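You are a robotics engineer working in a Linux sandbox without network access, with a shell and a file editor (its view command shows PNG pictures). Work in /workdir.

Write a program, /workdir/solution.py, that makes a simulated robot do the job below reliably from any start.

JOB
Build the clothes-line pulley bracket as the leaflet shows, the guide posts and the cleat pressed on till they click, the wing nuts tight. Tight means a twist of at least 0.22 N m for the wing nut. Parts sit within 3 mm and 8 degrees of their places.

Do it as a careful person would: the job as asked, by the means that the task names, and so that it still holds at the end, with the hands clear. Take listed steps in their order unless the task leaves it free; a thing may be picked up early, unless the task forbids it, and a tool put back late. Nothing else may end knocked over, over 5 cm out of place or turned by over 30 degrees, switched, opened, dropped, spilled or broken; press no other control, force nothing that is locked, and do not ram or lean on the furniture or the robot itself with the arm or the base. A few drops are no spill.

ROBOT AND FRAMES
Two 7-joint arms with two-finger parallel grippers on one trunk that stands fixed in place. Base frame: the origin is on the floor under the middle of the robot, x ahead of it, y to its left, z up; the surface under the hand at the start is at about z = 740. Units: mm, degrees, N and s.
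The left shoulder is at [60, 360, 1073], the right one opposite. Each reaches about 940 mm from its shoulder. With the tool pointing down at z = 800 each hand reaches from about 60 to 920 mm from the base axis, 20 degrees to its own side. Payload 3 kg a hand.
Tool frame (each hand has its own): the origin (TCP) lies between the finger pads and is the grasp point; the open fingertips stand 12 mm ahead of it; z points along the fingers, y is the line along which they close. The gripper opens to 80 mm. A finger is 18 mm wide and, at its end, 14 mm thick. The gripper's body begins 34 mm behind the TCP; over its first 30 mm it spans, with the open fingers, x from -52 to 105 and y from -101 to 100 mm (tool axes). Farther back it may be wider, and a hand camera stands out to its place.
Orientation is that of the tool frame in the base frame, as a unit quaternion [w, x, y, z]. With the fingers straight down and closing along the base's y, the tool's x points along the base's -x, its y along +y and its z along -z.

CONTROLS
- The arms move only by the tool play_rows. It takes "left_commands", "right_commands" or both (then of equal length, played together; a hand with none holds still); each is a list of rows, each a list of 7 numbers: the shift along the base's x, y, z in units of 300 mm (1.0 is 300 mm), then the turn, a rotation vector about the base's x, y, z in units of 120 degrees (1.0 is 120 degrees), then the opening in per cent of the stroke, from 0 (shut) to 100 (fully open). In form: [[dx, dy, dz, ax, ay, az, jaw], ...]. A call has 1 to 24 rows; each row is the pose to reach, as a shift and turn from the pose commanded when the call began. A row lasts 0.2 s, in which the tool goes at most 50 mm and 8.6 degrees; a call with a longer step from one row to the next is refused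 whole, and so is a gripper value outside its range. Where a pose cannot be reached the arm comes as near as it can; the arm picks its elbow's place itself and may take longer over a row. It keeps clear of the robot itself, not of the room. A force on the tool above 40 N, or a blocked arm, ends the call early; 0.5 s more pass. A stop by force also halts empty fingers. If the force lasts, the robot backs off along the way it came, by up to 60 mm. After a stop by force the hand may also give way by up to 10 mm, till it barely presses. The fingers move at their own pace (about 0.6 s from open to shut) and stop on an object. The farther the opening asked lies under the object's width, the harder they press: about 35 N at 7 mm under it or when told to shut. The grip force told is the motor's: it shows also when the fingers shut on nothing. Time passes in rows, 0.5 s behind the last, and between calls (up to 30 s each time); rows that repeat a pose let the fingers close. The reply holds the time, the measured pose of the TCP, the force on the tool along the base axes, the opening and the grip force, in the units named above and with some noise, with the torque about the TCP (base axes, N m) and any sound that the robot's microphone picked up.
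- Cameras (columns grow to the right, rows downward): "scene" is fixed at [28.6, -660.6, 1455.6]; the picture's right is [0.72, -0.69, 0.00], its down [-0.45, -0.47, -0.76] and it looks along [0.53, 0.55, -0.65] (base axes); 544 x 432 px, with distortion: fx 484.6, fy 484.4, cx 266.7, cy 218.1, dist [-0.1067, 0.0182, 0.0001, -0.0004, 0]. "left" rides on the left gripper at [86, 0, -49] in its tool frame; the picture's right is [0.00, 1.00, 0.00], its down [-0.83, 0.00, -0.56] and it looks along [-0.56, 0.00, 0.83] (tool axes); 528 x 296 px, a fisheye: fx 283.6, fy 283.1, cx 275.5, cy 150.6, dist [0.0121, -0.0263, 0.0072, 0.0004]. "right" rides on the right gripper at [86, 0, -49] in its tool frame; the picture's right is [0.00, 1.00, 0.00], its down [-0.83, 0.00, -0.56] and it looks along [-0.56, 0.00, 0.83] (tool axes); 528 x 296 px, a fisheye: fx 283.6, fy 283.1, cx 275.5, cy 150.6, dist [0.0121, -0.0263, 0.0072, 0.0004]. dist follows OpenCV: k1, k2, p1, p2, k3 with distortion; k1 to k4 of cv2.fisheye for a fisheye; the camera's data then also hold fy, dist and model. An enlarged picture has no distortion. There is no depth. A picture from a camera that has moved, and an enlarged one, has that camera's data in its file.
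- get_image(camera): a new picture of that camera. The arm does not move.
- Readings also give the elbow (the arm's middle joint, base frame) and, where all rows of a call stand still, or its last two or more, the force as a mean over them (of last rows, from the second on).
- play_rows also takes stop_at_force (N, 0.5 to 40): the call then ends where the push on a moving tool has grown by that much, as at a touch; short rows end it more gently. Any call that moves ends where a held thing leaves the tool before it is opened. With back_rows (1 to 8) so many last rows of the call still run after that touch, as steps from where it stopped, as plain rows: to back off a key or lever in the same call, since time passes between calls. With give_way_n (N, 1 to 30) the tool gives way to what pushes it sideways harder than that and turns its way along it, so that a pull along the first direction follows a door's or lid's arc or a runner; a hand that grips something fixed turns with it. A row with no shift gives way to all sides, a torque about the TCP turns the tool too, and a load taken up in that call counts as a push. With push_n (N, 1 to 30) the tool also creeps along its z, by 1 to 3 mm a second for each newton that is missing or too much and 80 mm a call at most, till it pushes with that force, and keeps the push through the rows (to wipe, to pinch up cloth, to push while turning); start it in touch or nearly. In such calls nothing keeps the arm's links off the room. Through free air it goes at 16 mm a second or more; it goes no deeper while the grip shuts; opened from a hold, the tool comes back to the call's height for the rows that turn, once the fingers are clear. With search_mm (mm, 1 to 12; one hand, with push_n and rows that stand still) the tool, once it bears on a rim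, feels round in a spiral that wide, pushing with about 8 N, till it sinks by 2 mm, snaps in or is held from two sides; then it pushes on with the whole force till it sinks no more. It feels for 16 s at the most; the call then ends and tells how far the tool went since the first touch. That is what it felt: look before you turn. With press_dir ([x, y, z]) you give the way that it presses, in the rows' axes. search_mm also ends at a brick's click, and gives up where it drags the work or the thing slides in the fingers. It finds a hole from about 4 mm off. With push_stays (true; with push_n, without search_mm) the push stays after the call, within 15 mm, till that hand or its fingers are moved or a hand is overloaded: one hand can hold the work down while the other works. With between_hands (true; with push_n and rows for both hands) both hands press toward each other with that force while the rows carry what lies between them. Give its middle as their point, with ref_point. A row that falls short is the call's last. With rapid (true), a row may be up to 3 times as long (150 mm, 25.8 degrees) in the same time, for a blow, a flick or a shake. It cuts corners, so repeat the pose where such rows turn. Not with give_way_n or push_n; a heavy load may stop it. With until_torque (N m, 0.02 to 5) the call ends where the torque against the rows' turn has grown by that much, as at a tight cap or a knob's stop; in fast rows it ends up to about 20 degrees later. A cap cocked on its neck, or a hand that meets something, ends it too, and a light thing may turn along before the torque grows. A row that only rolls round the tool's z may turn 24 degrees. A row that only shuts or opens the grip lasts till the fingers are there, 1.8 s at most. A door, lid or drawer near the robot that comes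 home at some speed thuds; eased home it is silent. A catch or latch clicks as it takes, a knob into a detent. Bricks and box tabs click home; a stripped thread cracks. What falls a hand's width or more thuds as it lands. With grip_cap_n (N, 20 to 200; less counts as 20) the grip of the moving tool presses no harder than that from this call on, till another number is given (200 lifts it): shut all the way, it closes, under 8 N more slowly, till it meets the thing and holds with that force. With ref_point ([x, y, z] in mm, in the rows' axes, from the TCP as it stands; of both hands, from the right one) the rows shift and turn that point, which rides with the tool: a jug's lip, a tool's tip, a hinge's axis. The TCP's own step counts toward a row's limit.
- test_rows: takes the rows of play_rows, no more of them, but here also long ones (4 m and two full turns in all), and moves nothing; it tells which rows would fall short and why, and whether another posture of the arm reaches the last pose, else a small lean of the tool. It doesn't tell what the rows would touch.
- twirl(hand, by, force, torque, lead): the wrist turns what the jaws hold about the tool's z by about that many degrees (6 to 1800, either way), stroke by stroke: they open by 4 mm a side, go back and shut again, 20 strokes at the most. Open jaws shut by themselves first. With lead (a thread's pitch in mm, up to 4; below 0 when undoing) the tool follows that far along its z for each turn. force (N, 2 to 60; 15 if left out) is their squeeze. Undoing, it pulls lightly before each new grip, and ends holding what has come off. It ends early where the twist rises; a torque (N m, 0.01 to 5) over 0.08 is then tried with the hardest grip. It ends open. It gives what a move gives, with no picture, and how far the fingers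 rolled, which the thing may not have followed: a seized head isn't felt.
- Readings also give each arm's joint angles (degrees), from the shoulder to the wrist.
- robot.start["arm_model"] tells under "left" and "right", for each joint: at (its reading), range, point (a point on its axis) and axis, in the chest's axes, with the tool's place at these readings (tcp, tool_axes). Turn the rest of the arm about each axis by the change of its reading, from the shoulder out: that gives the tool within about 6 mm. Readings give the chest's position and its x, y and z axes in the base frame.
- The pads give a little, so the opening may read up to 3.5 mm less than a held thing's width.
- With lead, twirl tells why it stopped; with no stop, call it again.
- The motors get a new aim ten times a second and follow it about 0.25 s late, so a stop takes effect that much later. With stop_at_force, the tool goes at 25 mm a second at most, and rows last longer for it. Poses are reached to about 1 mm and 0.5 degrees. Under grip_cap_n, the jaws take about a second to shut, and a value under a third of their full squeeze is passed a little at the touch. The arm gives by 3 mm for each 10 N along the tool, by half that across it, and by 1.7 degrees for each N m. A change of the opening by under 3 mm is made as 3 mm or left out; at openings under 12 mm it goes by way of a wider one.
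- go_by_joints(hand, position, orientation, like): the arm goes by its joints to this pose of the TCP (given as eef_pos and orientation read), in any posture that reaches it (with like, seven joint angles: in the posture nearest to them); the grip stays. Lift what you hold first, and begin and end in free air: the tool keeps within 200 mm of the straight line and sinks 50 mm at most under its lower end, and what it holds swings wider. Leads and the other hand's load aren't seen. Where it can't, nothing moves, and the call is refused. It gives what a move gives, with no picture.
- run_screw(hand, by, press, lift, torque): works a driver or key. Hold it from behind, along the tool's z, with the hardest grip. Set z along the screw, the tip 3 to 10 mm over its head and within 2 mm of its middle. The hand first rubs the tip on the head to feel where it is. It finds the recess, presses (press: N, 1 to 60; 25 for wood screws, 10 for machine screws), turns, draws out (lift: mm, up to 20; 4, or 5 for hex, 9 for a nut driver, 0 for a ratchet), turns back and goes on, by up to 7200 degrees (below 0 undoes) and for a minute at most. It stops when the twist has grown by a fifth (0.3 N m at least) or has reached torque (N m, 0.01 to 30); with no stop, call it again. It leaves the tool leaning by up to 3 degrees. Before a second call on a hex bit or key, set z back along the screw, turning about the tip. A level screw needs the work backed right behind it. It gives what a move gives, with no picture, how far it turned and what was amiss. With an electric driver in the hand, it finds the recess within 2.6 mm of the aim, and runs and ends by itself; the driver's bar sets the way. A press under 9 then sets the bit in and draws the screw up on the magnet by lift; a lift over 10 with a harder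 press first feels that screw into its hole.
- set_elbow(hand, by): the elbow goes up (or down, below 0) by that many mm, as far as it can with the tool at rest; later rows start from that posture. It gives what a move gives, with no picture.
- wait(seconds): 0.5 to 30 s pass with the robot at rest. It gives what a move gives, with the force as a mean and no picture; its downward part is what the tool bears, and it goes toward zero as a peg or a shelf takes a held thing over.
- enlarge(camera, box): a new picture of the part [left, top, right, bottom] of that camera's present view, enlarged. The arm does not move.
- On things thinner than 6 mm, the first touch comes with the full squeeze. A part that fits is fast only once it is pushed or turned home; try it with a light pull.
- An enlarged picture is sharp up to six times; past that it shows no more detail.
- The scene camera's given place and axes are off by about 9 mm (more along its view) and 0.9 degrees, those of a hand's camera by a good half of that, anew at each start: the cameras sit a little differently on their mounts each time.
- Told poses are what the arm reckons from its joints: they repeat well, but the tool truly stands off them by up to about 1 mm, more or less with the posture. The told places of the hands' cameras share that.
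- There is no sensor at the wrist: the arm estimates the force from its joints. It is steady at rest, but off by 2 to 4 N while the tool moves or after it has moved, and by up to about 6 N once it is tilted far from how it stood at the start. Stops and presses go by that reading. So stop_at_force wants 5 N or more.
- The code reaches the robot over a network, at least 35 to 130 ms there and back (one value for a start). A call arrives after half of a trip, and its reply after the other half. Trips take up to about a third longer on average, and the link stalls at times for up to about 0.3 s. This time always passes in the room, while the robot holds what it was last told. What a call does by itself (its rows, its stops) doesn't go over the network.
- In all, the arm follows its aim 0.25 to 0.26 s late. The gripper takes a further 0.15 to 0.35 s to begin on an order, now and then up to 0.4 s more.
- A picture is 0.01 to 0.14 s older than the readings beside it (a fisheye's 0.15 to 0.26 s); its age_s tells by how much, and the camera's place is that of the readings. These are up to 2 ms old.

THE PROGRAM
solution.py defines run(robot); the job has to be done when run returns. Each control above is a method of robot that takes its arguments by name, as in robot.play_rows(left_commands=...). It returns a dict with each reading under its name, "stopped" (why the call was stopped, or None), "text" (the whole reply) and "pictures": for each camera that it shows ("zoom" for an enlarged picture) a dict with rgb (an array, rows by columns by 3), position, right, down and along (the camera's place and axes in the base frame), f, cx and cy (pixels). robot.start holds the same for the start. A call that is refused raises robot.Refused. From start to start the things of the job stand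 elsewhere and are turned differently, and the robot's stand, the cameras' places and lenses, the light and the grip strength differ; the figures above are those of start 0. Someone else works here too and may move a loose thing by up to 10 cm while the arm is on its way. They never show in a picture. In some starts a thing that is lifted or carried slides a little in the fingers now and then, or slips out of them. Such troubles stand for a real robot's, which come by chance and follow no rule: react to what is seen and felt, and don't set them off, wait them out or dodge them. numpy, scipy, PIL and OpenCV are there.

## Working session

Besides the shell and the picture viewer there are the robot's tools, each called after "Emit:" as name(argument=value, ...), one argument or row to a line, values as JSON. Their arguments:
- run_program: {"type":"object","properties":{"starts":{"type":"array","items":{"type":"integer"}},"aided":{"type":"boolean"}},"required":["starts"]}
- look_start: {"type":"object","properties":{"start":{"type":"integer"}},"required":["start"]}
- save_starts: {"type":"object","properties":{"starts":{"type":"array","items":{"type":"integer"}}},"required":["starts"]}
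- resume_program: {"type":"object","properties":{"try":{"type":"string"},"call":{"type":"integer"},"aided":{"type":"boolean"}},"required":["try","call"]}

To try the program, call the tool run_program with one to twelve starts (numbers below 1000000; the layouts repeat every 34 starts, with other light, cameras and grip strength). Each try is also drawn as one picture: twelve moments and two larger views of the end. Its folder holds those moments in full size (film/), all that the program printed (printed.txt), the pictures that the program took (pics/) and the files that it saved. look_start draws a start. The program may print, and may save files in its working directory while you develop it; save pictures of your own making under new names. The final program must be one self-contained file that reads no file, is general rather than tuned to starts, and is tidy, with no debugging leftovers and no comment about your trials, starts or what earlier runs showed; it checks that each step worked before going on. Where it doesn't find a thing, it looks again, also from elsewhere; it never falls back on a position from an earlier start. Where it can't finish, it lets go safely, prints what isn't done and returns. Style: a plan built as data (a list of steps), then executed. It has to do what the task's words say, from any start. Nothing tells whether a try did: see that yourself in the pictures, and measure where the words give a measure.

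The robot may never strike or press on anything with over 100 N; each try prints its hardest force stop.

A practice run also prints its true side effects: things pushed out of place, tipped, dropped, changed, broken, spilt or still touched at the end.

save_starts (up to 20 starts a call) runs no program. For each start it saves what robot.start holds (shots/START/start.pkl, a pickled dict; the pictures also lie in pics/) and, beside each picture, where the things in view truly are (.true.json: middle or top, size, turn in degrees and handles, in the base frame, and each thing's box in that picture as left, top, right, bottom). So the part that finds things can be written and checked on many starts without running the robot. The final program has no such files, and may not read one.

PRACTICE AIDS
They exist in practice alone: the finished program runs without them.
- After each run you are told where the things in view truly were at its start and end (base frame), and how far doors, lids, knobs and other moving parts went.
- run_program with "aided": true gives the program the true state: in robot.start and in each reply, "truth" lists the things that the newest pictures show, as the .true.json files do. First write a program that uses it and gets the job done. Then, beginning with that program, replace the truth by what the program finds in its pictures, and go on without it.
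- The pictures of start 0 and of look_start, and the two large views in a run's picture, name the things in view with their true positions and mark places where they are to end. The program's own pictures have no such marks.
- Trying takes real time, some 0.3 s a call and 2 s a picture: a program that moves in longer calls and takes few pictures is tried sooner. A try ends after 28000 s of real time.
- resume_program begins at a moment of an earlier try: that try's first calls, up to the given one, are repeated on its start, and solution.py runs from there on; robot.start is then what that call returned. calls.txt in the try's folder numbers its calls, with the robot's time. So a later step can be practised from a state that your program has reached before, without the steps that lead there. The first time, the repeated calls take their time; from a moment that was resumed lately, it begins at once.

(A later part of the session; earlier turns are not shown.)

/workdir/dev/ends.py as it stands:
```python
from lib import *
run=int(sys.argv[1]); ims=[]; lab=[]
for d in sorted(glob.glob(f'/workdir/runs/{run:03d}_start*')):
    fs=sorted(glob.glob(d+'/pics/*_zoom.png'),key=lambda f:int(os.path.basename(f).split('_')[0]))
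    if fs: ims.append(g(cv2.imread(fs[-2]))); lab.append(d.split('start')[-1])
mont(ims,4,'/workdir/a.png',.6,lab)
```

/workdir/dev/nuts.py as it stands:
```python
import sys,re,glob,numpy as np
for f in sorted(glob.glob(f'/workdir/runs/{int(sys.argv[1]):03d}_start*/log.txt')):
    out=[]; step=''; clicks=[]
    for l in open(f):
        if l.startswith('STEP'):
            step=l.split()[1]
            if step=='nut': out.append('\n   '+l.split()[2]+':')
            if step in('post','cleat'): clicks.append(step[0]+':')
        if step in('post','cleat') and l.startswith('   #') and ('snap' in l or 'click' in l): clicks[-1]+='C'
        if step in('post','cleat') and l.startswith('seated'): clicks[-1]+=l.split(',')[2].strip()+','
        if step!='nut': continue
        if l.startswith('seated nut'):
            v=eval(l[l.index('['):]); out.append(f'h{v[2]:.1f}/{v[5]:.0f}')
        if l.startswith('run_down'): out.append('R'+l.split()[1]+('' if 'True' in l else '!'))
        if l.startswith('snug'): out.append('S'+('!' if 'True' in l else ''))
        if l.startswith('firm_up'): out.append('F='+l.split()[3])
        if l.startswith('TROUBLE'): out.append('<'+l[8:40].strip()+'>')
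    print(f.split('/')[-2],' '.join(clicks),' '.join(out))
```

```bash
cd /workdir; cat src/60_shop.py
```

```text
# ---------------------------------------------------------------- the worker

PAD_PLAY = 4.5          # mm by which the opening may read less than the held part is wide


class Worker:
    def __init__(self, robot):
        self.heard = []
        self.arms = [Arm(robot, hand, self.heard) for hand in ("left", "right")]
        self.world = World()
        self.active = None
        self.grip = None
        self.source = None      # where the held part was taken
        self.surveys = 0
        self.shunned = []

    # -------- getting about

    def rise(self, arm):
        """Straight up to cruising height."""
        if arm.aim[2, 3] < CRUISE - 1 and arm.glide(cruising(arm.aim)):
            raise self.hindered("was held back on its way up")

    def way_is_free(self, arm, start, end, heights):
        gaps = [heights.arm_gap(arm, start + share * (end - start), 80) for share in np.linspace(0, 1, 25)]
        return min(gaps) >= min(30, gaps[0] - 3, gaps[-1] - 3)

    def routes(self, arm, pose, joints):
        """Free lists of (pose, posture) that lead from where the arm now is to the goal, the plainest first."""
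        heights, kinematics = self.world.heights(), arm.kinematics

        def drawn_back(end, posture):
            x, y, z = place_of(end)
            end = moved_to(end, (max(x - 120, min(x, 420)), y, max(z, CRUISE + 90)))
            return end, kinematics.solve(end, posture, relax=False)

        halts = [tool_pose((x, y * arm.side, CRUISE + 120), 180) for x, y in ((480, 150), (520, 300), (580, 40))]
        for halt in [None, *halts]:
            middle = [] if halt is None else [(halt, kinematics.posture(halt))]
            for leave, arrive in ((0, 0), (1, 0), (0, 1), (1, 1)):
                stops = [drawn_back(arm.aim, arm.joints)] * leave + middle + [drawn_back(pose, joints)] * arrive
                route = [stop for stop in stops if stop[1] is not None] + [(pose, joints)]
                postures = [arm.joints] + [stop[1] for stop in route]
                if len(stops) == 3 or all(self.way_is_free(arm, *leg, heights) for leg in zip(postures, postures[1:])):
                    yield route

    def travel(self, arm, pose, joints):
        """Takes the first route that the robot accepts; True if the arm was stopped on it."""
        for route in self.routes(arm, pose, joints):
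            try:
                return any(arm.swing(*stop) for stop in route)
            except Refusal:
                self.shunned.append(place_of(pose))
        raise Trouble("the arm found no way")

    def move(self, arm, pose, joints):
        """Up to cruising height and over to the pose, round the leaflet if need be."""
        self.rise(arm)
        near = length(place_of(pose) - place_of(arm.aim)) < 30 and np.abs(joints - arm.joints).max() < 15
        stopped = arm.glide(pose, rest=1) if near else self.travel(arm, pose, joints)
        if stopped or length(place_of(pose) - place_of(arm.pose)) > 5:
            raise self.hindered("did not get through")

    def hindered(self, how):
        return Trouble(f"the {self.grip.name} slipped out" if self.grip and not self.holding() else f"the hand {how}")

    def park(self, arm):
        pose = tool_pose((330, 520 * arm.side, 1080), 180)
        self.move(arm, pose, arm.kinematics.posture(pose))

    def go(self, arm, pose, joints):
        """Moves the arm, with the other one out of its way."""
        if self.active is not arm:
            self.park(self.arms[arm is self.arms[0]])
            self.active = arm
        self.move(arm, pose, joints)

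    def go_above(self, reach):
        self.go(reach.arm, cruising(reach.pose), reach.above)

    # -------- looking

    def viewpoint(self, place, headings):
        """A pose at cruising height from which the place is well in view, or None."""
        heights, options = self.world.heights(), []
        for arm in self.arms:
            inward = toward(bearing(arm.kinematics.shoulder - place))
            for rank, heading in enumerate(headings):
                for back, lift in ((0, 0), (40, 0), (80, 0), (120, 30), (170, 70)):
                    pose = tool_pose(np.r_[(place + back * inward)[:2], CRUISE + lift], heading)
                    x, y, z = carry(inverse(pose @ arm.camera), place)
                    if abs(x) < 0.6 * z and -0.42 * z < y < 0.3 * z:
                        cost = awkward(arm, pose) + 0.3 * back + 4 * rank + 25 * (arm is not self.active)
                        options.append((cost, arm, pose))
        best = easiest(((cost, reach_for(arm, pose, 80, heights)) for cost, arm, pose in
                        sorted(options, key=lambda option: option[0])), enough=2)

    def face(self, place, headings):
        """Brings a hand's camera over the place; False if none can get there."""
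        viewpoint = self.viewpoint(place, headings)
        if viewpoint:
            self.go_above(viewpoint)
        return viewpoint is not None

    def overview(self):
        """Pictures of the whole table from high up, each time from other places."""
        dx, dy = ((0, 0), (-40, 70), (20, -70), (-20, 20))[self.surveys % 4]
        self.surveys += 1
        views = []
        for arm in sorted(self.arms, key=lambda arm: arm is not self.active):
            middle = 275 * arm.side + dy
            for x, tilt, far in ((530, 28, 480), (640, 5, 790)):
                pose = tool_pose((x + dx, middle, 1110), 180, tilt)
                self.go(arm, pose, arm.kinematics.posture(pose))
                if not arm.mount.any():
                    arm.calibrate()
                arm.set_jaw(80)
                views += [arm.look((far, middle + across, TABLE), 240) for across in (-165, 165)]
        return views

    def survey(self):
        """Finds everything on the table anew."""
        world, views = self.world, self.overview()
        world.leaflet = find_leaflet(views)
        on = (*world.fitted, world.placed) if world.placed else tuple(world.fitted)
        world.bracket = find_bracket(views, world.leaflet, world.bracket, assembly(on))
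        world.loose = []
        bar = None if any(step.name == "bar" for step in on) else find_bar(views, world.leaflet, world.bracket)
        if bar is not None:
            world.loose.append(Part("bar", bar))
            if world.rest is None and bar[2, 3] > TABLE + 7:
                world.rest = raised(bar, -14)
        world.read_table(views)
        wanted = sorted({step.name for step in PLAN if step not in world.fitted})
        world.loose += find_parts(wanted, views, world.things(), world.could_hold_part)
        world.read_table(views)

    def measure(self, arm, part, reach):
        """Looks at the part from where the hand is; False if it is not there."""
        size = np.ptp(SHAPES[part.name].corners, axis=0).max() / 2
        view = arm.look(part.middle, size + reach + 14)
        others = self.world.around(part.middle, 70, without=part)
        if part.name == "bar":
            score, pose = identify_bar(view, part.pose, reach, others)
        else:
            score, _, pose = identify([part.name], view, part.middle, reach, others)
        if score < KINDS[part.name].likeness:
            return False
        if part.name == "post":
            pose = open_end_down(arm.look(middle_of("post", pose), 24), pose)
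        part.pose, part.merit = pose, score
        return True

    def locate(self, name, near, part=None):
        """A loose part of that name, freshly measured from close by."""
        world = self.world
        candidates = [other for other in world.loose if other.name == name]
        candidates.sort(key=lambda other: (other is not part, other.merit < 0.68,
                                           turns_left(name, other.pose) * 300 + length(other.middle - near)))
        for candidate in candidates:
            if not self.face(candidate.middle, (180, 150, -150, 110, -110)):
                continue
            if self.measure(self.active, candidate, 14):
                return candidate
            world.loose.remove(candidate)
            if candidate.merit > 0.78:
                raise Trouble(f"a {name} is no longer where it was")
        raise Trouble(f"no {name} was found")

    # -------- gripping and setting down

    @staticmethod
    def lower(arm, pose, slow=24.0, force=7.0):
        """Straight down to the pose, feeling its way for the last stretch; True if it met something."""
        start = raised(pose, min(slow, arm.aim[2, 3] - pose[2, 3]))
        return bool(arm.glide(start, rest=1) or arm.glide(pose, step=2.5, stop_at_force=force))

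    def holding(self):
        arm = self.active
        return self.grip is not None and arm.squeeze > 8 and 1.5 < arm.width < self.grip.span + 2.5

    def let_go(self):
        if self.grip is not None:
            self.active.set_jaw(self.grip.opening)
            self.grip = None

    def pick(self, part, reach, grip, family=grips_on, play=PAD_PLAY):
        """Takes the part, after a last look from straight above the grip."""
        arm = reach.arm
        self.go_above(reach)
        axis = part.pose[:3, 2]
        found = self.measure(arm, part, 8)
        alike = part.pose[:3, 2] @ axis
        if not found or (abs(alike) if part.name == "pulley" else alike) < 0.9:
            raise Trouble(f"the {part.name} is not where it was")
        planned = grip.pose
        grip = min(family(part.name, part.pose, [grip.tilt]),
                   key=lambda other: length(turn_between(other.pose, planned)) + apart(other.pose, planned))
        arm.set_jaw(grip.opening)
        if self.lower(arm, grip.pose) and arm.pose[2, 3] > grip.pose[2, 3] + 2:
            raise Trouble(f"the fingers met something over the {part.name}")
        x, _, z = carry(inverse(arm.pose), place_of(grip.pose))
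        grip.held = grip.taken = shift(x, 0, z) @ grip.held
        arm.set_jaw(0)
        self.grip, self.source = grip, replace(reach, pose=grip.pose)
        if not self.holding() or arm.width < grip.width - play:
            self.let_go()
            raise Trouble(f"the fingers did not get the {part.name}")
        self.world.loose.remove(part)
        self.rise(arm)

    def check_grip(self):
        """Looks at the held part, and takes in how it has slid between the pads."""
        arm, grip = self.active, self.grip
        if not self.holding():
            raise Trouble(f"the {grip.name} slipped out")
        pose = arm.pose @ grip.held
        view = arm.look(carry(arm.pose, (35, 0, 5)) if grip.name == "bar" else middle_of(grip.name, pose), 45)
        score, held = in_hand(grip.name, view, arm.pose, grip.taken)
        if score < 0.45 or arm.width < grip.width - PAD_PLAY:
            raise Trouble(f"the {grip.name} has slid in the fingers")
        grip.held = held

    def put(self, reach):
        """Sets the held part down on the table."""
        arm, grip = reach.arm, self.grip
        self.go_above(reach)
        if not self.holding():
            raise Trouble(f"the {grip.name} slipped out")
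        self.lower(arm, raised(reach.pose, -0.3), force=6)
        part = Part(grip.name, settled(grip.name, arm.pose @ grip.held), merit=0.7)
        self.world.loose.append(part)
        self.let_go()
        self.rise(arm)
        return part

    def place_for(self, arm, grip, tilt, fitters, heights):
        """Where the arm can set the part down at that tilt, so that the next grip will be easy."""
        world, name = self.world, grip.name
        low, _ = setting_down(grip, tilt)
        next_grips = turning_grips(name, settled(name, low @ grip.held))
        size = np.ptp(SHAPES[name].corners, axis=0).max() / 2
        places = world.grid.places[::12, ::12].reshape(-1, 2)
        cells = world.grid.index(places)
        roomy = world.bare[cells] & (heights.room[cells] > min(size, 30) + 32)
        options = []
        for place, room in zip(places[roomy], heights.room[cells][roomy]):
            beyond = min(length(place - other.kinematics.shoulder[:2]) for other in fitters) - 700
            cost = (0.03 * length(place - grip.pose[:2, 3]) + 0.02 * length(place - world.bracket[:2, 3])
                    + 0.3 * max(0.0, size + 70 - room) + min(max(0.0, beyond), 90.0)
                    + 60 * sum(length(place - other[:2]) < 90 for other in self.shunned))
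            for heading in range(0, 360, 30):
                spot = shift(*place) @ turn(z=heading)
                options.append((cost + awkward(arm, spot @ low), spot))

        def checked(spot):
            cells = world.grid.index(carry(spot @ low @ grip.held, SHAPES[name].points))
            if heights.room[cells].min() < 12 or not world.bare[cells].all():
                return None
            reach = reach_for(arm, spot @ low, grip.opening, heights)
            onward = (reach_for(other, spot @ then.pose, then.opening, heights)
                      for then in next_grips for other in self.arms)
            return reach if reach and (not next_grips or any(onward)) else None

        options.sort(key=lambda option: option[0])
        return easiest(((cost, checked(spot)) for cost, spot in options[:2500]), enough=6)

    def shift_part(self, part, fitters, family, grips, turning=False, margin=4):
        """Takes the part with one of the grips and sets it down in the open; None if no hand can."""
        heights, plans = self.world.heights(part, margin), []
        for arm in self.arms:
            taking = easiest_grip([arm], grips, heights)
            if taking:
                grip = taking[2]
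                tilt = tilt_for(grip, turns_left(part.name, part.pose) - 1) if turning else grip.tilt
                leaving = self.place_for(arm, grip, tilt, fitters, heights)
                if leaving:
                    cost = sum(option[0] + option[1].strain for option in (taking, leaving))
                    plans.append((cost + 10 * (arm is not self.active), taking[1], grip, leaving[1]))
        if not plans:
            return None
        _, taking, grip, leaving = min(plans, key=lambda plan: plan[0])
        self.pick(part, taking, grip, family, play=math.inf)
        return self.put(leaving)

    def carry_clear(self, part, fitters, margin=4):
        self.shunned.append(part.middle)
        for family in (grips_on, rough_grips_on, slanted_grips_on):
            grips = family(part.name, part.pose, (0, -10, 15, -20, 30, 45, 54))
            moved = self.shift_part(part, fitters, family, grips, margin=margin)
            if moved:
                return moved
        return None

    def rehandle(self, part, fitters):
        """Turns the part toward upright, or brings it into the open, or else clears a neighbour away."""
        turning = turning_grips(part.name, part.pose)
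        moved = self.shift_part(part, fitters, grips_on, turning, turning=True) or self.carry_clear(part, fitters)
        if moved:
            return moved
        for other in sorted(self.world.loose, key=lambda other: length(other.middle - part.middle)):
            if other is not part and length(other.middle - part.middle) < 90 and self.carry_clear(other, self.arms):
                return part
        moved = self.carry_clear(part, fitters, margin=0)
        if moved is None:
            raise Trouble(f"no hand can take the {part.name}")
        return moved

    def ways_to_fit(self, step):
        """For each arm that can fit the step's part, its easiest way."""
        heights = self.world.heights()
        grips = grips_on(step.name, self.world.bracket @ step.seat, [0])
        grips = [grip for grip in grips if heights.hand_gap(grip.pose, grip.opening + 10) >= 0] or grips
        ways = {arm: option[1] for arm in self.arms for option in [easiest_grip([arm], grips, heights)] if option}
        if step.finish == "tighten":
            ways = {arm: way for arm in ways for way in [stroke_start(ways[arm], heights)] if way}
        if not ways:
            raise Trouble(f"no hand reaches the {step.name}'s place")
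        return ways

    def fetch(self, step):
        """Gets a part upright into a hand that can fit it; gives that hand's way to fit it."""
        world, ways, part = self.world, self.ways_to_fit(step), None
        for _ in range(6):
            part = self.locate(step.name, place_of(world.bracket @ step.seat), part)
            if turns_left(part.name, part.pose) == 0:
                heights, grips = world.heights(without=part), grips_on(part.name, part.pose, [0])
                options = [(option[0] + option[1].strain + ways[arm].strain + 10 * (arm is not self.active), option)
                           for arm in ways for option in [easiest_grip([arm], grips, heights)] if option]
                if options:
                    _, reach, grip = min(options, key=lambda option: option[0])[1]
                    self.pick(part, reach, grip)
                    return ways[reach.arm]
            part = self.rehandle(part, list(ways))
        raise Trouble(f"the {step.name} could not be made ready")

    def free_hand(self):
        """Sets down what the hand holds, in the open or else where it was taken, and takes the hand up."""
        arm, grip = self.active, self.grip
        if self.holding():
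            self.rise(arm)
            places = (self.place_for(arm, grip, tilt, self.arms, self.world.heights())
                      for tilt in (tilt_for(grip, 0), grip.tilt) if tilt is not None)
            self.put(next((place[1] for place in places if place), self.source))
        elif arm:
            self.let_go()
            self.rise(arm)

    def stand_clear(self):
        """Leaves the hands empty and away from the work."""
        for action in (self.free_hand, self.free_hand, lambda: self.park(self.active or self.arms[0])):
            try:
                action()
            except MISHAPS as trouble:
                print(f"While clearing away: {trouble}")
```

```bash
cd /workdir; cat src/10_geometry.py src/40_arm.py
```

```text
import math
from dataclasses import dataclass, replace
from functools import cached_property, lru_cache
from typing import Callable

import cv2
import numpy as np
from scipy.optimize import least_squares
from scipy.spatial import ConvexHull
from scipy.spatial.transform import Rotation

TABLE = 740.0
EZ = np.array([0.0, 0.0, 1.0])


class Trouble(Exception):
    """One attempt at a step went wrong."""


class Refusal(Trouble):
    """The robot would not make a move."""


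MISHAPS = (Trouble, ValueError, cv2.error)      # the last two come from fitting to a picture that shows nothing


# ---------------------------------------------------------------- poses (4 x 4, mm and degrees)

def shift(x=0.0, y=0.0, z=0.0):
    pose = np.eye(4)
    pose[:3, 3] = x, y, z
    return pose


def turn(x=0.0, y=0.0, z=0.0):
    """A turn by a rotation vector."""
    pose = np.eye(4)
    pose[:3, :3] = cv2.Rodrigues(np.radians([x, y, z]))[0]
    return pose


def inverse(pose):
    back = np.eye(4)
    back[:3, :3] = pose[:3, :3].T
    back[:3, 3] = -pose[:3, :3].T @ pose[:3, 3]
    return back


def carry(pose, points):
    return np.asarray(points, float) @ pose[:3, :3].T + pose[:3, 3]


def place_of(pose):
    return pose[:3, 3].copy()


def moved_to(pose, place):
    return shift(*(place - place_of(pose))) @ pose


def raised(pose, by):
    return shift(z=by) @ pose


def apart(one, other):
    """The level distance between two poses."""
    return length(one[:2, 3] - other[:2, 3])


def lean_of(pose):
    """The angle between the pose's z and the vertical."""
    return math.degrees(math.acos(np.clip(pose[2, 2], -1, 1)))


def turn_between(old, new):
    return Rotation.from_matrix(new[:3, :3] @ old[:3, :3].T).as_rotvec(degrees=True)


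def nudged(pose, change):
    """The pose shifted by change[:3] and turned about its own origin by change[3:6]."""
    return moved_to(turn(*change[3:6]) @ pose, place_of(pose) + change[:3])


def length(vector):
    return float(np.linalg.norm(vector))


def bearing(vector):
    return math.degrees(math.atan2(vector[1], vector[0]))


def toward(angle):
    return np.array([math.cos(math.radians(angle)), math.sin(math.radians(angle)), 0.0])


def wrapped(angle, period=360.0):
    return (angle + period / 2) % period - period / 2


def tool_pose(place, heading, tilt=0.0, slant=0.0):
    """Fingers down, the camera's side facing `heading`; a positive tilt raises the camera, a slant one finger."""
    return shift(*place) @ turn(z=heading) @ turn(y=-tilt) @ turn(x=slant) @ np.diag([1.0, -1.0, -1.0, 1.0])


# ---------------------------------------------------------------- arm kinematics

class Kinematics:
    def __init__(self, model, chest):
        self.zero = np.array(model["at"], float)
        self.low, self.high = np.array(model["range"], float).T
        self.points = carry(chest, model["point"])
        axes = np.array(model["axis"], float) @ chest[:3, :3].T
        self.axes = axes / np.linalg.norm(axes, axis=1, keepdims=True)
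        tool = shift(*model["tcp"])
        tool[:3, :3] = Rotation.from_matrix(np.array(model["tool_axes"]).T).as_matrix()
        self.tool = chest @ tool
        self.shoulder = self.points[0]

    def forward(self, joints):
        """The tool's pose, and each joint's place and axis."""
        turns = Rotation.from_rotvec(self.axes * (joints - self.zero)[:, None], degrees=True).as_matrix()
        steps = np.tile(np.eye(4), (7, 1, 1))
        steps[:, :3, :3] = turns
        steps[:, :3, 3] = self.points - np.einsum("ijk,ik->ij", turns, self.points)
        for index in range(1, 7):
            steps[index] = steps[index - 1] @ steps[index]
        points = np.einsum("ijk,ik->ij", steps[:, :3, :3], self.points) + steps[:, :3, 3]
        return steps[6] @ self.tool, points, np.einsum("ijk,ik->ij", steps[:, :3, :3], self.axes)

    def solve(self, pose, seed, relax=True):
        """Joint angles for the pose, starting from seed; None when it is out of reach."""
        joints = np.array(seed, float)
        middle, half = (self.high + self.low) / 2, (self.high - self.low) / 2
        for count in range(30):
            tool, points, axes = self.forward(joints)
            error = np.r_[(pose[:3, 3] - tool[:3, 3]) / 200, np.radians(turn_between(tool, pose))]
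            relaxing = relax and count < 14
            if length(error) < 1e-3 and not relaxing:
                return joints
            jacobian = np.vstack([np.cross(axes, tool[:3, 3] - points).T / 200, axes.T])
            back = jacobian.T @ np.linalg.inv(jacobian @ jacobian.T + 1e-3 * np.eye(6))
            change = back @ error
            if relaxing:
                used = (joints - middle) / half
                pull = -0.8 * used ** 5
                pull[[2, 4]] -= used[[2, 4]] * (0.5, 0.1)
                change += pull - back @ (jacobian @ pull)
            change *= min(1.0, 0.5 / max(np.abs(change).max(), 1e-9))
            joints = np.clip(joints + np.degrees(change), self.low + 7, self.high - 7)
        return None

    def strain(self, joints):
        """Small for an easy posture: far from the limits, elbow up and not stretched."""
        margin = np.minimum(joints - self.low, self.high - joints)
        stretch = max(0.0, 60 - joints[3]) + max(0.0, 20 - abs(joints[5]))
        return float(np.maximum(0, 30 - margin).sum() + stretch + 0.5 * abs(joints[2]) + 0.1 * abs(joints[4]))

    def posture(self, pose):
        """The easiest joint angles for the pose, or None."""
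        wrist = place_of(pose) - 207 * pose[:3, 2]
        if length(wrist - self.shoulder) > 800:
            return None
        sense = np.sign(self.axes[0, 2])
        swing = bearing(wrist - self.shoulder)
        roll = sense * (swing + 180 - bearing(pose[:3, 0]))
        rolls = [r for r in (wrapped(roll) - 360, wrapped(roll)) if self.low[6] - 60 < r < self.high[6] + 60]
        found = [self.solve(pose, [sense * swing, 35, 0, 105, 0, 50, r]) for r in rolls]
        return min((joints for joints in found if joints is not None), key=self.strain, default=None)


# ---------------------------------------------------------------- one arm

def skin(corners, spacing):
    """Points all over the hull of the corners."""
    points = []
    for triangle in corners[ConvexHull(corners).simplices]:
        count = math.ceil(max(length(side) for side in triangle - np.roll(triangle, 1, axis=0)) / spacing * 2)
        shares = np.array([(a, b, count - a - b) for a in range(count + 1) for b in range(count + 1 - a)])
        points.append(shares @ triangle / count)
    points = np.vstack(points)
    _, firsts = np.unique(np.round(points / spacing), axis=0, return_index=True)
    return np.vstack([corners, points[firsts]])


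PAD = np.vstack([box((-8.72, 8.72), (0, 9.46), (-5.49,)),
                 *(box((-4.31 - out, 4.31 + out), (0, 9.46), (7.59 + up,)) for out, up in arc(4.41))])
STEM = np.vstack([box((-9, 9), (8, 17), (-5.5,)), box((-12, 12), (12, 38), (-36,))])
FINGER = [box((-9, 9), (0, 14), (-6, 12)), STEM]
FINGER_SKIN = np.vstack([skin(piece, 4) for piece in FINGER])
HAND_SKIN = np.vstack([
    skin(np.vstack([box((-x, x), (-y, y), zs) for x, y, zs in
                    ((16, 94, [-34]), (20, 70, [-34]), (17, 100, [-40]), (24, 103, [-55, -100]), (33, 55, [-65]))]), 6),
    skin(box((-52, 0), (-16, 16), (-45, -100)), 6),
    skin(box((-42, 42), (-95, 95), (-100, -140)), 14),
    skin(slab([(70, -56), (91, -44), (101, -53), (106, -62), (118, -80), (90, -100), (40, -115)], 46), 9),
    skin(np.vstack([lathe((58, -115), (58, -275), sides=12), lathe((70, -130), (70, -200), x=20, sides=12)]), 25),
])


def both_fingers(points, opening):
    one = points + (0, opening / 2, 0)
    return [one, one * (1, -1, 1)]


@lru_cache(maxsize=None)
def fingers_shape(opening):
    """The fingers, a little too large, for hiding what lies behind them."""
    grown = [piece + 0.6 * np.sign(piece - piece.mean(0)) for piece in FINGER]
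    return Shape([side for piece in grown for side in both_fingers(piece, opening)], spacing=50)


@lru_cache(maxsize=None)
def hand_skin(opening):
    return np.vstack([HAND_SKIN, *both_fingers(FINGER_SKIN, opening)])


@lru_cache(maxsize=None)
def floor_for(tilt, slant, opening):
    """The lowest height of the TCP at which the hand stays off the table."""
    return TABLE + 1.2 - carry(tool_pose((0, 0, 0), 0, tilt, slant), hand_skin(opening))[:, 2].min()


STIFFNESS = 2.6         # N for each mm that the hand is told to go past what it meets
TWIST_GIVE = 1.7        # degrees for each N m


class Arm:
    def __init__(self, robot, hand, heard):
        start = robot.start
        self.robot, self.hand = robot, hand
        self.side = 1 if hand == "left" else -1
        chest = shift(*start["chest position"])
        chest[:3, :3] = np.array(start["chest axes"]).T
        self.kinematics = Kinematics(start["arm_model"][hand], chest)
        self.heard = heard
        self.settled = True
        self._note(start)
        self.aim = self.pose
        self.jaw = 80.0
        self.idle_twist = 0.0
        self.mount = np.zeros(6)
        self.lens = start["pictures"][hand]
        self.camera = inverse(self.pose) @ camera_pose(self.lens)

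    def _note(self, reply):
        def reading(name):
            return np.array(reply[f"{self.hand}_{name}"], float)
        self.pose = shift(*reading("eef_pos"))
        self.pose[:3, :3] = Rotation.from_quat(np.roll(reading("orientation"), -1)).as_matrix()
        self.joints, self.force, self.moment = reading("joint angles"), reading("force"), reading("moment")
        self.width, self.squeeze = float(reading("gripper_width")), float(reading("grip_force"))
        self.heard += [line for line in reply["text"].splitlines() if line.startswith("heard")]
        return reply

    def call(self, name, **arguments):
        self.settled = name == "wait"
        try:
            return self._note(getattr(self.robot, name)(**arguments))
        except self.robot.Refused as refusal:
            raise Refusal(f"the robot refused a move: {refusal}") from refusal

    def play(self, poses, **options):
        """Plays one row for each pose; True if the call ended early."""
        rows = [[*((place_of(pose) - place_of(self.aim)) / 300), *(turn_between(self.aim, pose) / 120),
                 self.jaw / 0.8] for pose in poses]
        reply = self.call("play_rows", **{f"{self.hand}_commands": np.array(rows).tolist()}, **options)
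        stopped = bool(reply["stopped"]) or "out of reach" in reply["text"]
        self.aim = self.pose if stopped else poses[-1]
        if "push_n" in options:
            self.aim = raised(self.pose, -max(0.0, self.force[2]) / STIFFNESS)
        return stopped

    def glide(self, *poses, step=45.0, rest=0, **options):
        """Goes through the poses in straight lines."""
        path = [self.aim]
        for pose in poses:
            start = path[-1]
            change = np.r_[place_of(pose) - place_of(start), turn_between(start, pose)]
            count = max(1, math.ceil(max(length(change[:3]) / step, length(change[3:]) / 8.2)))
            path += [nudged(start, change * (k + 1) / count) for k in range(count)]
        path += [path[-1]] * rest
        return any(self.play(path[first:first + 24], **options) for first in range(1, len(path), 24))

    def roll(self, angle, lift=0.0, axis=None, rest=0, **options):
        """Lifts the hand a little and then rolls it about an upright axis, by default through the TCP."""
        start, about = raised(self.aim, lift), shift(*(place_of(self.aim) if axis is None else axis))
        angles = np.linspace(0, angle, 1 + math.ceil(abs(angle) / 22.5))[0 if lift or not angle else 1:]
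        return self.play([about @ turn(z=part) @ inverse(about) @ start for part in [*angles, *[angle] * rest]],
                         **options)

    def twist(self):
        """The torque against a clockwise roll, from the reading and from how far the wrist gives."""
        return (self.moment[2] + turn_between(self.aim, self.pose)[2] / TWIST_GIVE) / 2 - self.idle_twist

    def tare(self):
        """Counts the twist from what it reads after a small clockwise roll with nothing held."""
        self.play([self.aim @ turn(z=-3)] * 2 + [self.aim] * 5)
        self.idle_twist += self.twist()

    def set_jaw(self, opening, **options):
        self.jaw = float(np.clip(opening, 0, 80))
        return self.play([self.aim], **options)

    def swing(self, pose, joints):
        """Goes to the pose by the joints, into the given posture."""
        orientation = np.roll(Rotation.from_matrix(pose[:3, :3]).as_quat(), 1)
        reply = self.call("go_by_joints", hand=self.hand, position=place_of(pose).tolist(),
                          orientation=orientation.tolist(), like=joints.tolist())
        self.aim = self.pose if reply["stopped"] else pose
        return reply["stopped"]

    def lens_pixel(self, x, y):
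        """Where a direction (x, y, 1) in the camera's frame lies in its fisheye picture."""
        lens, radius = self.lens, math.hypot(x, y) + 1e-9
        angle = math.atan(radius)
        bent = angle * (1 + sum(k * angle ** (2 * n + 2) for n, k in enumerate(lens["dist"])))
        return lens["cx"] + lens["f"] * bent * x / radius, lens["cy"] + lens["fy"] * bent * y / radius

    def look(self, point, radius):
        """An enlarged picture that reaches about `radius` mm round the point, taken with the arm at rest."""
        if not self.settled:
            self.call("wait", seconds=0.5)
        local = carry(inverse(self.pose @ self.camera @ nudged(np.eye(4), self.mount)), point)
        x, y, half = np.array([local[0], local[1], radius]) / max(local[2], 20.0)
        rows, columns = self.lens["rgb"].shape[:2]
        (left, one), (right, other) = self.lens_pixel(x - half, y), self.lens_pixel(x + half, y)
        row = np.clip((one + other) / 2, 5, rows - 5)
        frame = np.clip(left, 0, columns - 20), row - 5, np.clip(right, 20, columns), row + 5
        reply = self.robot.enlarge(camera=self.hand, box=[int(round(value)) for value in frame])
        return View(reply["pictures"]["zoom"], self.mount, [(fingers_shape(round(self.width)), self.pose)])

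    def calibrate(self):
        """Learns how the camera sits, by looking at the pads."""
        sights = []
        for opening in (12, 44, 80):
            self.set_jaw(opening)
            view = self.look(carry(self.pose, (0, 0, 3)), opening / 2 + 27)
            view.on_hand = [(Shape(both_fingers(STEM, self.width), spacing=50), self.pose)]
            pads = Shape(both_fingers(PAD, self.width), spacing=0.5)
            sights.append(Sight(view, pads, lambda _, pose=self.pose: pose))
        self.mount = camera_mount(sights)
```

```bash
cd /workdir; cat src/20_shapes.py src/25_plan.py src/80_run.py
```

```text
# ---------------------------------------------------------------- shapes

def box(xs, ys, zs):
    return np.array([(x, y, z) for x in xs for y in ys for z in zs], float)


def ring(radius, z, x=0.0, sides=32):
    angles = np.arange(sides) * 2 * math.pi / sides
    return np.c_[x + radius * np.cos(angles), radius * np.sin(angles), np.full(sides, float(z))]


def arc(radius):
    return [radius * toward(angle)[:2] for angle in np.linspace(0, 90, 5)]


def lathe(*profile, x=0.0, sides=32):
    return np.vstack([ring(radius, z, x, sides) for radius, z in profile])


def slab(outline, thickness):
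    return np.array([(x, side * thickness / 2, z) for x, z in outline for side in (-1, 1)], float)


class Shape:
    """Convex pieces and the mouths of their holes, as points along every edge."""

    def __init__(self, pieces, mouths=(), spacing=1.0):
        self.pieces = pieces
        self.corners = np.vstack(pieces)
        self.faces = []
        rows = []
        for index, corners in enumerate(pieces):
            hull = ConvexHull(corners)
            self.faces.append(np.unique(hull.equations.round(5), axis=0))
            for face, neighbours in enumerate(hull.neighbors):
                for other in neighbours[neighbours > face]:
                    sides = hull.equations[[face, other], :3]
                    if sides[0] @ sides[1] < 0.9999:
                        ends = corners[np.intersect1d(hull.simplices[face], hull.simplices[other])]
                        rows += self._along(*ends, sides, index, sides[0] @ sides[1] < 0.5, spacing)
        for loop, up in mouths:
            for start, end in zip(loop, np.roll(loop, 1, axis=0)):
                rows += self._along(start, end, [up * EZ, up * EZ], -1, True, spacing)
        points, tangents, sides, owners, sharp, weights = (np.array(column) for column in zip(*rows))
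        keep = np.ones(len(points), bool)
        for index, faces in enumerate(self.faces):
            buried = (points @ faces[:, :3].T + faces[:, 3]).max(1) < 0.05
            keep &= ~buried | (owners == index) | (owners < 0)
        self.points, self.tangents, self.sides = points[keep], tangents[keep], sides[keep]
        self.sharp, self.weights = sharp[keep], weights[keep]

    @staticmethod
    def _along(start, end, sides, owner, sharp, spacing):
        span = length(end - start)
        count = max(1, round(span / spacing))
        return [(start + (end - start) * (k + 0.5) / count, (end - start) / span, sides, owner, sharp,
                 span / count / spacing) for k in range(count)]

    def hides(self, points, eye):
        hidden = np.zeros(len(points), bool)
        for faces in self.faces:
            depth = points @ faces[:, :3].T + faces[:, 3] + 0.1
            rate = (eye - points) @ faces[:, :3].T
            crossing = -depth / np.where(np.abs(rate) < 1e-9, 1e-9, rate)
            enters = np.where(rate < 0, crossing, 0).max(1)
            hidden |= np.maximum(enters, 0) < np.where(rate >= 0, crossing, 1).min(1)
        return hidden

    def edges(self, eye):
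        """Points, tangents and weights of the edges seen from `eye`; creases count less than outlines."""
        facing = np.einsum("ijk,ik->ij", self.sides, eye - self.points) > 0
        outline = facing[:, 0] != facing[:, 1]
        seen = np.flatnonzero(outline | (facing[:, 0] & self.sharp))
        seen = seen[~self.hides(self.points[seen], eye)]
        return self.points[seen], self.tangents[seen], self.weights[seen] * np.where(outline[seen], 1.0, 0.4)


# The bracket's frame: origin on the table under the middle peg, x toward the free end.
DECK, PEG_TOP, STUD_TOP, TONGUE_TOP = 19.5, 30.5, 60.8, 29.0
PEGS, STUDS, TONGUE = (-80.0, 0.0, 80.0), (-120.0, -40.0, 40.0, 120.0), 176.0
WING = [(7, 1.9), (10.4, 1.9), (19.7, 13.3), (19.7, 17), (18.3, 20.2), (16.5, 21), (12.8, 21), (7, 11.6)]
TONGUE_SIDE = [(3.5, DECK), (3.5, TONGUE_TOP - 2), (2.4, TONGUE_TOP)]
HORN = [(12, 16), (27.6, 22.2), (27.6, 25.5)]


def mirrored(outline):
    return [(-x, z) for x, z in outline]


SHAPES = {
    "post": Shape([lathe((7, 0), (7, 20.6), (6.6, 21))]),
    "bush": Shape([lathe((11, 0), (11, 2.2), (10.5, 2.7)), lathe((7, 2.7), (7, 20.6), (5.9, 22))],
                  [(ring(4.35, 22), 1)]),
    "pulley": Shape([lathe((25.9, 0), (25.9, 2.7), (20, 8.5)), lathe((20, 8.5), (25.9, 14.3), (25.9, 16.9))],
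                    [(ring(radius, z), up) for radius in (8.5, 22.1) for z, up in ((17, 1), (-0.1, -1))], 1.5),
    "bar": Shape([box((-140, 140), (-12.5, 12.5), (0, 8))], [(ring(4.65, 8, x, 16), 1) for x in STUDS], 1.5),
    "nut": Shape([lathe((8.4, 0), (8.4, 10.3), (7.6, 11.1)), slab(WING, 3.7), slab(mirrored(WING), 3.7)],
                 [(ring(4.1, 11.1), 1), (ring(5.1, 0), -1)]),
    "cleat": Shape([box((-12.5, 12.5), (-7.5, 7.5), (0, 16)), slab(HORN + mirrored(HORN), 12.8)]),
    "bracket": Shape([
        np.vstack([box((-195, 195), (-16 - out, 16 + out), (1.6 - up, DECK - 1.7 + up)) for out, up in arc(1.6)]),
        box((195, 198), (-17, 17), (0.5, DECK - 0.5)),
        box((-200, -195), (-50, 50), (0, 62)),
        slab([(-195, DECK), (-172, DECK), (-195, 47)], 4),
        shift(TONGUE)[:3, 3] + slab(TONGUE_SIDE + mirrored(TONGUE_SIDE), 16),
        *[lathe((3.5, DECK), (3.5, PEG_TOP - 1), (2.45, PEG_TOP), x=x, sides=16) for x in PEGS],
        *[lathe((3.95, DECK), (3.95, STUD_TOP - 1.45), (3, STUD_TOP), x=x, sides=16) for x in STUDS],
    ], spacing=1.5),
    "rest": Shape([box((x - 6, x + 6), (-24, 24), (0, 14)) for x in (-80, 80)], spacing=5),
    "leaflet": Shape([slab([(0, 0), (0, 2), (160, 300), (163, 299), (4, 0)], 417)], spacing=6),
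}


@dataclass(frozen=True)
class Kind:
    """A sort of loose part; its frame is the one that it has when fitted, z up from its foot."""
    colour: str
    rests: tuple            # turns from upright in which it can lie still
    widths: tuple           # between the pads along its x, y and z; None where it cannot be gripped
    round: bool
    waists: tuple           # where along z the pads take it: upright, lying and upside down
    steady: float           # it rights itself when let go at this lean
    likeness: float         # the least merit with which a close look counts as showing it


UP, SIDE, OVER = (0, 0, 0), (90, 0, 0), (180, 0, 0)
KINDS = {
    "post": Kind("grey", (UP, SIDE), (14, 14, 21), True, (14, 19, 7), 16, 0.73),
    "bush": Kind("brass", (UP, (101, 0, 0), OVER), (14, 14, 23), True, (14.5, 20, 7), 30, 0.7),
    "pulley": Kind("green", (UP, SIDE), (52, 52, 17), True, (9, 14, 7), 35, 0.7),
    "bar": Kind("grey", (UP,), (None, 25, None), False, (4, 4, 4), 10, 0.6),
    "nut": Kind("grey", (UP, SIDE, (120, 0, 0), OVER), (39.5, None, 15.5), False, (16, 19.5, 7), 22, 0.62),
    "cleat": Kind("red", (UP, SIDE, OVER), (55, None, 25.5), False, (25, 25, 3), 15, 0.7),
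}


def on_table(name, pose):
    """The pose let down till the shape touches the table."""
    return raised(pose, TABLE - carry(pose, SHAPES[name].corners)[:, 2].min())


def middle_of(name, pose):
    return carry(pose, (SHAPES[name].corners.min(0) + SHAPES[name].corners.max(0)) / 2)


def resting_poses(name, place, step):
    """Every way in which the part can lie with its middle over the place."""
    kind, poses = KINDS[name], []
    for rest in kind.rests:
        span = 360 if rest not in (UP, OVER) else step if kind.round else 180
        for yaw in range(0, span, step):
            pose = turn(z=yaw) @ turn(*rest)
            poses.append(on_table(name, shift(*(place - middle_of(name, pose))) @ pose))
    return poses


# ---------------------------------------------------------------- the plan

@dataclass(frozen=True)
class Step:
    name: str
    x: float            # along the bracket
    z: float            # height of the part's foot when it is home
    top: float          # height of what it has to pass over
    entry: float        # height at which it meets what holds it
    bite: float         # it is surely on when it has sunk this much further
    finish: str
    yaw: float = 0.0

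    @property
    def seat(self):
        return shift(self.x, 0, self.z) @ turn(z=self.yaw)


PLAN = [
    *[Step("post", x, DECK, PEG_TOP, PEG_TOP, 4, "press") for x in PEGS],
    *[Step("bush", x, DECK, STUD_TOP, STUD_TOP, 5, "lay") for x in STUDS],
    *[Step("pulley", x, DECK + 2.7, STUD_TOP, DECK + 22, 5, "lay") for x in STUDS],
    Step("bar", 0, DECK + 22, STUD_TOP, STUD_TOP, 5, "lay"),
    *[Step("nut", x, DECK + 30, STUD_TOP, STUD_TOP, 0.5, "tighten") for x in STUDS],
    Step("cleat", TONGUE, DECK + 0.6, TONGUE_TOP, TONGUE_TOP, 4, "press", 90),
]


@lru_cache(maxsize=4)
def assembly(steps):
    """The bracket with these steps done; nuts are left out, as their wings may stand any way."""
    fitted = [carry(step.seat, piece) for step in steps if step.name != "nut" for piece in SHAPES[step.name].pieces]
    return Shape(SHAPES["bracket"].pieces + fitted, spacing=1.5)


# ---------------------------------------------------------------- carrying out the plan

ATTEMPTS = 8


def carry_out(fitter, step):
    """Tries the step till it is seen to be done, looking over the whole table anew after each mishap."""
    for attempt in range(ATTEMPTS):
        try:
            if attempt or fitter.world.bracket is None:
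                fitter.free_hand()
                fitter.survey()
            fitter.do(step)
            return True
        except MISHAPS as trouble:
            print(f"{step.name} at {step.x:.0f} mm: {trouble}")
    return False


def run(robot):
    fitter = Fitter(robot)
    done = all(carry_out(fitter, step) for step in PLAN)
    fitter.stand_clear()
    undone = [f"{step.name} at {step.x:.0f} mm" for step in PLAN if step not in fitter.world.fitted]
    print("The pulley bracket is built." if done else "Not done: " + ", ".join(undone))
```

```bash
cd /workdir/dev; cat dry.py d4.py d5.py st.py res.py; python3 ends.py 035 | cut -c1-200; python3 nuts.py 035 | tail -30 | cut -c1-200
```

```text
from st import *
def dry(W,step,part):
    log=[]; w=W.world
    def pick(part,reach,grip,family=grips_on,play=0):
        log.append(f'{reach.arm.hand[0]}:{part.name} t{grip.tilt} h{bearing(grip.pose[:3,0]):.0f} sl{grip.slant} x{grip.held[0,3]:.0f} s{reach.strain:.0f}'); W.grip=grip; W.active=reach.arm; w.loose.remove(part)
    def put(reach):
        p=Part(W.grip.name,settled(W.grip.name,reach.pose@W.grip.held),.7); w.loose.append(p); W.grip=None; log.append(f'->{p.middle[0]:.0f},{p.middle[1]:.0f}/{lean_of(p.pose):.0f}'); return p
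    def locate(name,near,p=None):
        p=p or part; 
        if not W.viewpoint(p.middle,(180,150,-150,110,-110)): raise Trouble("noview")
        return p
    W.pick,W.put,W.locate=pick,put,locate; t=time.time()
    try: W.fetch(step)
    except Trouble as e: log.append('FAIL '+str(e))
    return ' '.join(log)+' (%.0fs)'%(time.time()-t)
if __name__=='__main__':
  for s,name,at in ((40,'bush',(891,-147)),(66,'bush',(882,-325)),(62,'pulley',(908,517)),(55,'nut',(763,-357)),(38,'bar',0),(45,'bar',0),(63,'bar',0)):
    W=state((23,s)); w=W.world; p=min((p for p in w.loose if p.name==name),key=lambda p:length(p.middle[:2]-at))
    if s==62: w.next_stands[1]=math.inf
    print(s,dry(W,next(st for st in PLAN if st not in w.fitted),p))
from dry import *
import collections
cases=[((29,108),'bush',(940.2,-169.4),0,0),((29,124),'post',(951,362),-44.6,90),((29,124),'cleat',(997.7,-206.5),-55.5,90),((29,127),'post',(953.7,297.6),-86,90),((29,133),'bush',(923.7,-279),97,101),((26,74),'bush',(937.8,-197.3),111,101),((29,115),'nut',(921.5,-280.7),26,90),((26,73),'bush',(505.4,173.8),0,0),((26,75),'post',(967,275),-60,90),((26,77),'pulley',(964,316),0,0),((26,81),'nut',(954.6,-334),25.6,90),((26,100),'bush',(950,-379),90,101),((12,0),'cleat',(940.5,-298.9),119.5,90)]
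def setup(r,name,at,yaw,lean):
    first=min(int(f.split('state')[-1][:-4]) for f in glob.glob(rundir(r)+'/state*.pkl')); W=state(r,first); w=W.world
    if not hasattr(w,'next_stands') or not isinstance(w.next_stands,dict): w.next_stands={-1:math.inf,1:math.inf}
    p=min((p for p in w.loose if p.name==name),key=lambda p:length(p.middle[:2]-at)); p.pose=on_table(name,shift(*at)@turn(z=yaw)@turn(x=lean)); return W,p
if __name__=='__main__':
  ims=[]
  for c in cases:
    W,p=setup(*c); h=W.world.heights(without=p); arm=W.arms[c[2][1]<0]; res=collections.Counter(); ok=[]
    for gr in rough_grips_on(p.name,p.pose,(0,-10,15,-20,-27,30,45,54,60)):
        y=why(arm,gr.pose,gr.opening,h); res[y[:3] if y[:3]=='gap' else y]+=1
        if y=='OK': ok.append((round(bearing(gr.pose[:3,0])),gr.tilt))
    print(c[:3],dict(res),ok[:6]); ims.append(hmap(W,h,p.middle[:2],200))
  mont(ims,5,'/workdir/a.png',.45)
from d4 import *
from scipy.optimize import least_squares as ls
def ik(k,pose):
    best=None
    sw=bearing(place_of(pose)-k.shoulder)*np.sign(k.axes[0,2])
    for r in (-170,-90,0,90):
      for j6 in (40,140):
        f=lambda j:(lambda t:np.r_[place_of(t)-place_of(pose),turn_between(t,pose)*3,.002*j[2],.002*j[4]])(k.forward(j)[0])
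        o=ls(f,[sw,60,0,60,0,j6,r],bounds=(k.low+5,k.high-5),max_nfev=40)
        if best is None or o.cost<best.cost: best=o
    return length(best.fun[:6]),best.x.round()
for c in (cases[-1],cases[-2],cases[5],cases[2]):
    W,p=setup(*c); h=W.world.heights(without=p); arm=W.arms[c[2][1]<0]; out=[]
    gs=[g for g in rough_grips_on(p.name,p.pose,(0,-10,15,-20,-27,30,45,54,58)) if h.hand_gap(g.pose,g.opening)>=0]
    gs.sort(key=lambda g:length(place_of(g.pose)-207*g.pose[:3,2]-arm.kinematics.shoulder))
    for g in gs[:14:2]:
        e,j=ik(arm.kinematics,g.pose); print(c[:3],round(bearing(g.pose[:3,0])),g.tilt,round(length(place_of(g.pose)-207*g.pose[:3,2]-arm.kinematics.shoulder)),round(e,1),j,round(g.pose[2,3]))
from lib import *
exec(open('/workdir/dev/log.py').read())
def note(*a): pass
_src=open("/workdir/dev/trace.py").read(); exec("import pickle as _pk\n"+_src[_src.index("def dump"):_src.index("_wrap(Arm")])
class Fake:
    Refused=KeyError
    def __init__(s,n=0): s.start=pickle.load(open(f'/workdir/shots/{n%34}/start.pkl','rb'))
def state(r,n=None):
    fs={int(f.split('state')[-1][:-4]):f for f in glob.glob(rundir(r)+'/state*.pkl')}
    return restore(Fake(r[1]),fs[max(k for k in fs if n is None or k<=n)])[1]
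def why(arm,pose,opening,heights):
    gp=heights.hand_gap(pose,opening)
    if gp<0: return f'gap{gp:.0f}'
    j=arm.kinematics.posture(pose)
    if j is None: return 'ik'
    a=arm.kinematics.solve(cruising(pose),j,relax=False)
    if a is None: return 'ik2'
    if min(j[3],a[3])<38: return 'elbow%.0f'%min(j[3],a[3])
    if heights.arm_gap(arm,j,opening)<-.5: return 'armgap'
    return 'OK'
def hmap(W,h,c,R=150):
    i,j=W.world.grid.index(np.array(c)); n=R//2
    im=cv2.applyColorMap(np.clip((h.tops-TABLE)*4,0,255).astype(np.uint8),cv2.COLORMAP_TURBO); cv2.circle(im,(int(j),int(i)),2,(255,255,255),-1)
    return cv2.resize(im[i-n:i+n,j-n:j+n][::-1,::-1],None,fx=3,fy=3,interpolation=0)
if __name__=='__main__':
  for r,name in (((12,0),'cleat'),((12,3),'bush')):
    W=state(r); p=max((p for p in W.world.loose if p.name==name),key=lambda p:p.merit); h=W.world.heights(without=p); print(pz(p.pose),[(q.name,(q.middle-p.middle).round()) for q in W.world.loose if length(q.middle-p.middle)<70])
    rows={}
    for gr in grips_on(name,p.pose,(0,-10,15,-20,30,45,54)):
        rows.setdefault((round(gr.heading),gr.widths[1]),[]).append(f'{gr.tilt}:'+'/'.join(why(a,gr.pose,gr.opening,h) for a in W.arms))
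    pass
    for fam in (rough_grips_on,):
        gs=fam(name,p.pose,(0,-10,15,-20,30,45,54)); print([(a.hand[0],round(gr.heading),gr.tilt,round(gr.opening)) for gr in gs for a in W.arms if why(a,gr.pose,gr.opening,h)=='OK'])
    ims=globals().get('ims',[])+[hmap(W,h,p.middle[:2]*(1,1)-(0,100 if name=='cleat' else 0),250 if name=='cleat' else 150)]
  mont(ims,2,'/workdir/a.png',.7)

def run(robot):
    robot,W=restore(robot,'/workdir/runs/026_start81/state404.pkl')
    for a in W.arms: a.robot=robot
    for step in PLAN[11:13]: carry_out(W,step)
    W.stand_clear()
   120.0: <1345 no hand can take the nut> 
   120.0: <1370 no hand can take the nut>
035_start150 p:1.9,C0.8, p:1.8,C0.7, p: p:2.0,C0.8, c:1.3,C0.1, 
   -120.0: h7.2/61 R5 h4.2/-1 R5 h1.4/6 S h0.1/-5 S! h0.5/46 F=0.49 h0.4/21 
   -40.0: h7.8/23 R5 h5.0/145 R5 h2.0/152 R1 h1.2/153 S h0.6/138 S! h-0.7/112 F=0.55 h-0.5/87 
   40.0: h7.7/18 R5 h4.7/138 R5 h1.6/145 R1 h1.1/146 S! h0.5/169 F=0.66 h0.5/150 
   120.0: h7.9/15 R5 h4.8/134 R5 h1.9/140 R1 h1.2/142 S! h0.8/168 F=0.71 h0.6/148
035_start151 p:1.9,C0.5, p:1.6,C0.5, p:1.4,1.4,1.5, p:1.2,C0.3, c:1.2,C-0.3, 
   -120.0: h7.0/21 R5 h4.1/142 R5 h1.0/148 S h0.3/132 S! h0.1/-4 F=0.53 h0.1/159 F=0.60 h0.1/156 
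   -40.0: h6.7/24 R5 h3.8/143 R4 h1.5/150 S h0.9/135 S h0.1/140 S! h-0.0/6 F=0.55 h-0.2/165 
   40.0: h6.4/35 R5 h3.6/157 R4 h1.0/164 S h0.5/143 S h-0.1/149 S! h-0.7/10 F=0.65 h-0.5/168 
   120.0: h6.9/38 R5 h3.4/160 R4 h1.2/167 S h0.2/151 S h-0.2/146 S! h-0.7/18 F=0.52 h-1.0/-4
035_start153 p:2.1,C0.7, p:1.6,C0.5, p:1.9,C0.5, c: c:1.9,C0.7, 
   -120.0: h7.2/9 R5 h4.2/126 R5 h0.8/127 S h0.2/122 S! h-0.1/171 F=0.61 h-0.1/146 
   -40.0: <793 the fingers did not get the> 
   -40.0: h7.0/-4 R5 h4.3/115 R5 h1.0/118 S h0.4/113 S! h0.3/157 F=0.41 h0.2/132 
   40.0: h6.8/4 R5 h3.9/122 R4 h1.5/127 R1 h0.8/127 S h-0.0/111 S! h0.0/166 F=0.57 h-0.3/140 
   120.0: h7.9/24 R5 h5.0/142 R5 h1.7/145 R1 h1.1/146 S! h0.6/-4 F=0.54 h0.8/154
035_start157 p:1.6,C0.4, p:1.9,C0.5, p: p:2.2,C0.9, c:1.6,C0.1, 
   -120.0: h7.7/25 R5! h4.3/98 S h4.5/134 R5 h1.4/144 S h0.4/139 S! h0.1/7 F=0.59 h0.0/161 
   -40.0: h7.0/-3 R5 h4.1/115 R5 h1.0/121 S h0.3/105 S! h0.1/157 F=0.65 h-0.0/131 
   40.0: <1033 no nut was found> 
   40.0: h7.6/171 R5 h4.7/110 R5 h1.5/113 S h1.0/108 S! h0.5/138 F=0.44 h0.3/112 
   120.0: h7.4/164 R5 h4.9/101 R5 h1.8/104 R1 h1.3/105 S! h0.5/138 F=0.50 h0.6/127 F=0.50 h0.8/122 F=0.57 h-0.6/115
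035_start160 p:1.9,C0.5, p:1.9,C0.5, p:1.8,C0.5, c:1.7,C0.2, 
   -120.0: h7.5/23 R5 h4.6/146 R5 h1.5/152 S h0.8/140 S! h0.3/4 F=0.54 h0.1/158 
   -40.0: h6.9/26 R5 h4.2/148 R5 h1.1/154 S h0.5/143 S! h0.2/10 F=0.66 h-0.0/164 
   40.0: h6.7/35 R5 h4.1/158 R5 h0.9/165 S h0.2/150 S! h-0.3/15 F=0.44 h-0.2/170 
   120.0: h7.2/38 R5 h4.0/160 R4 h1.7/168 R1 h1.2/-7 S h-0.2/158 S! h0.7/13 F=0.60 h-0.6/168
035_start164 p:1.7,C0.4, p:1.3,C0.1, p:1.7,C0.3, 
```

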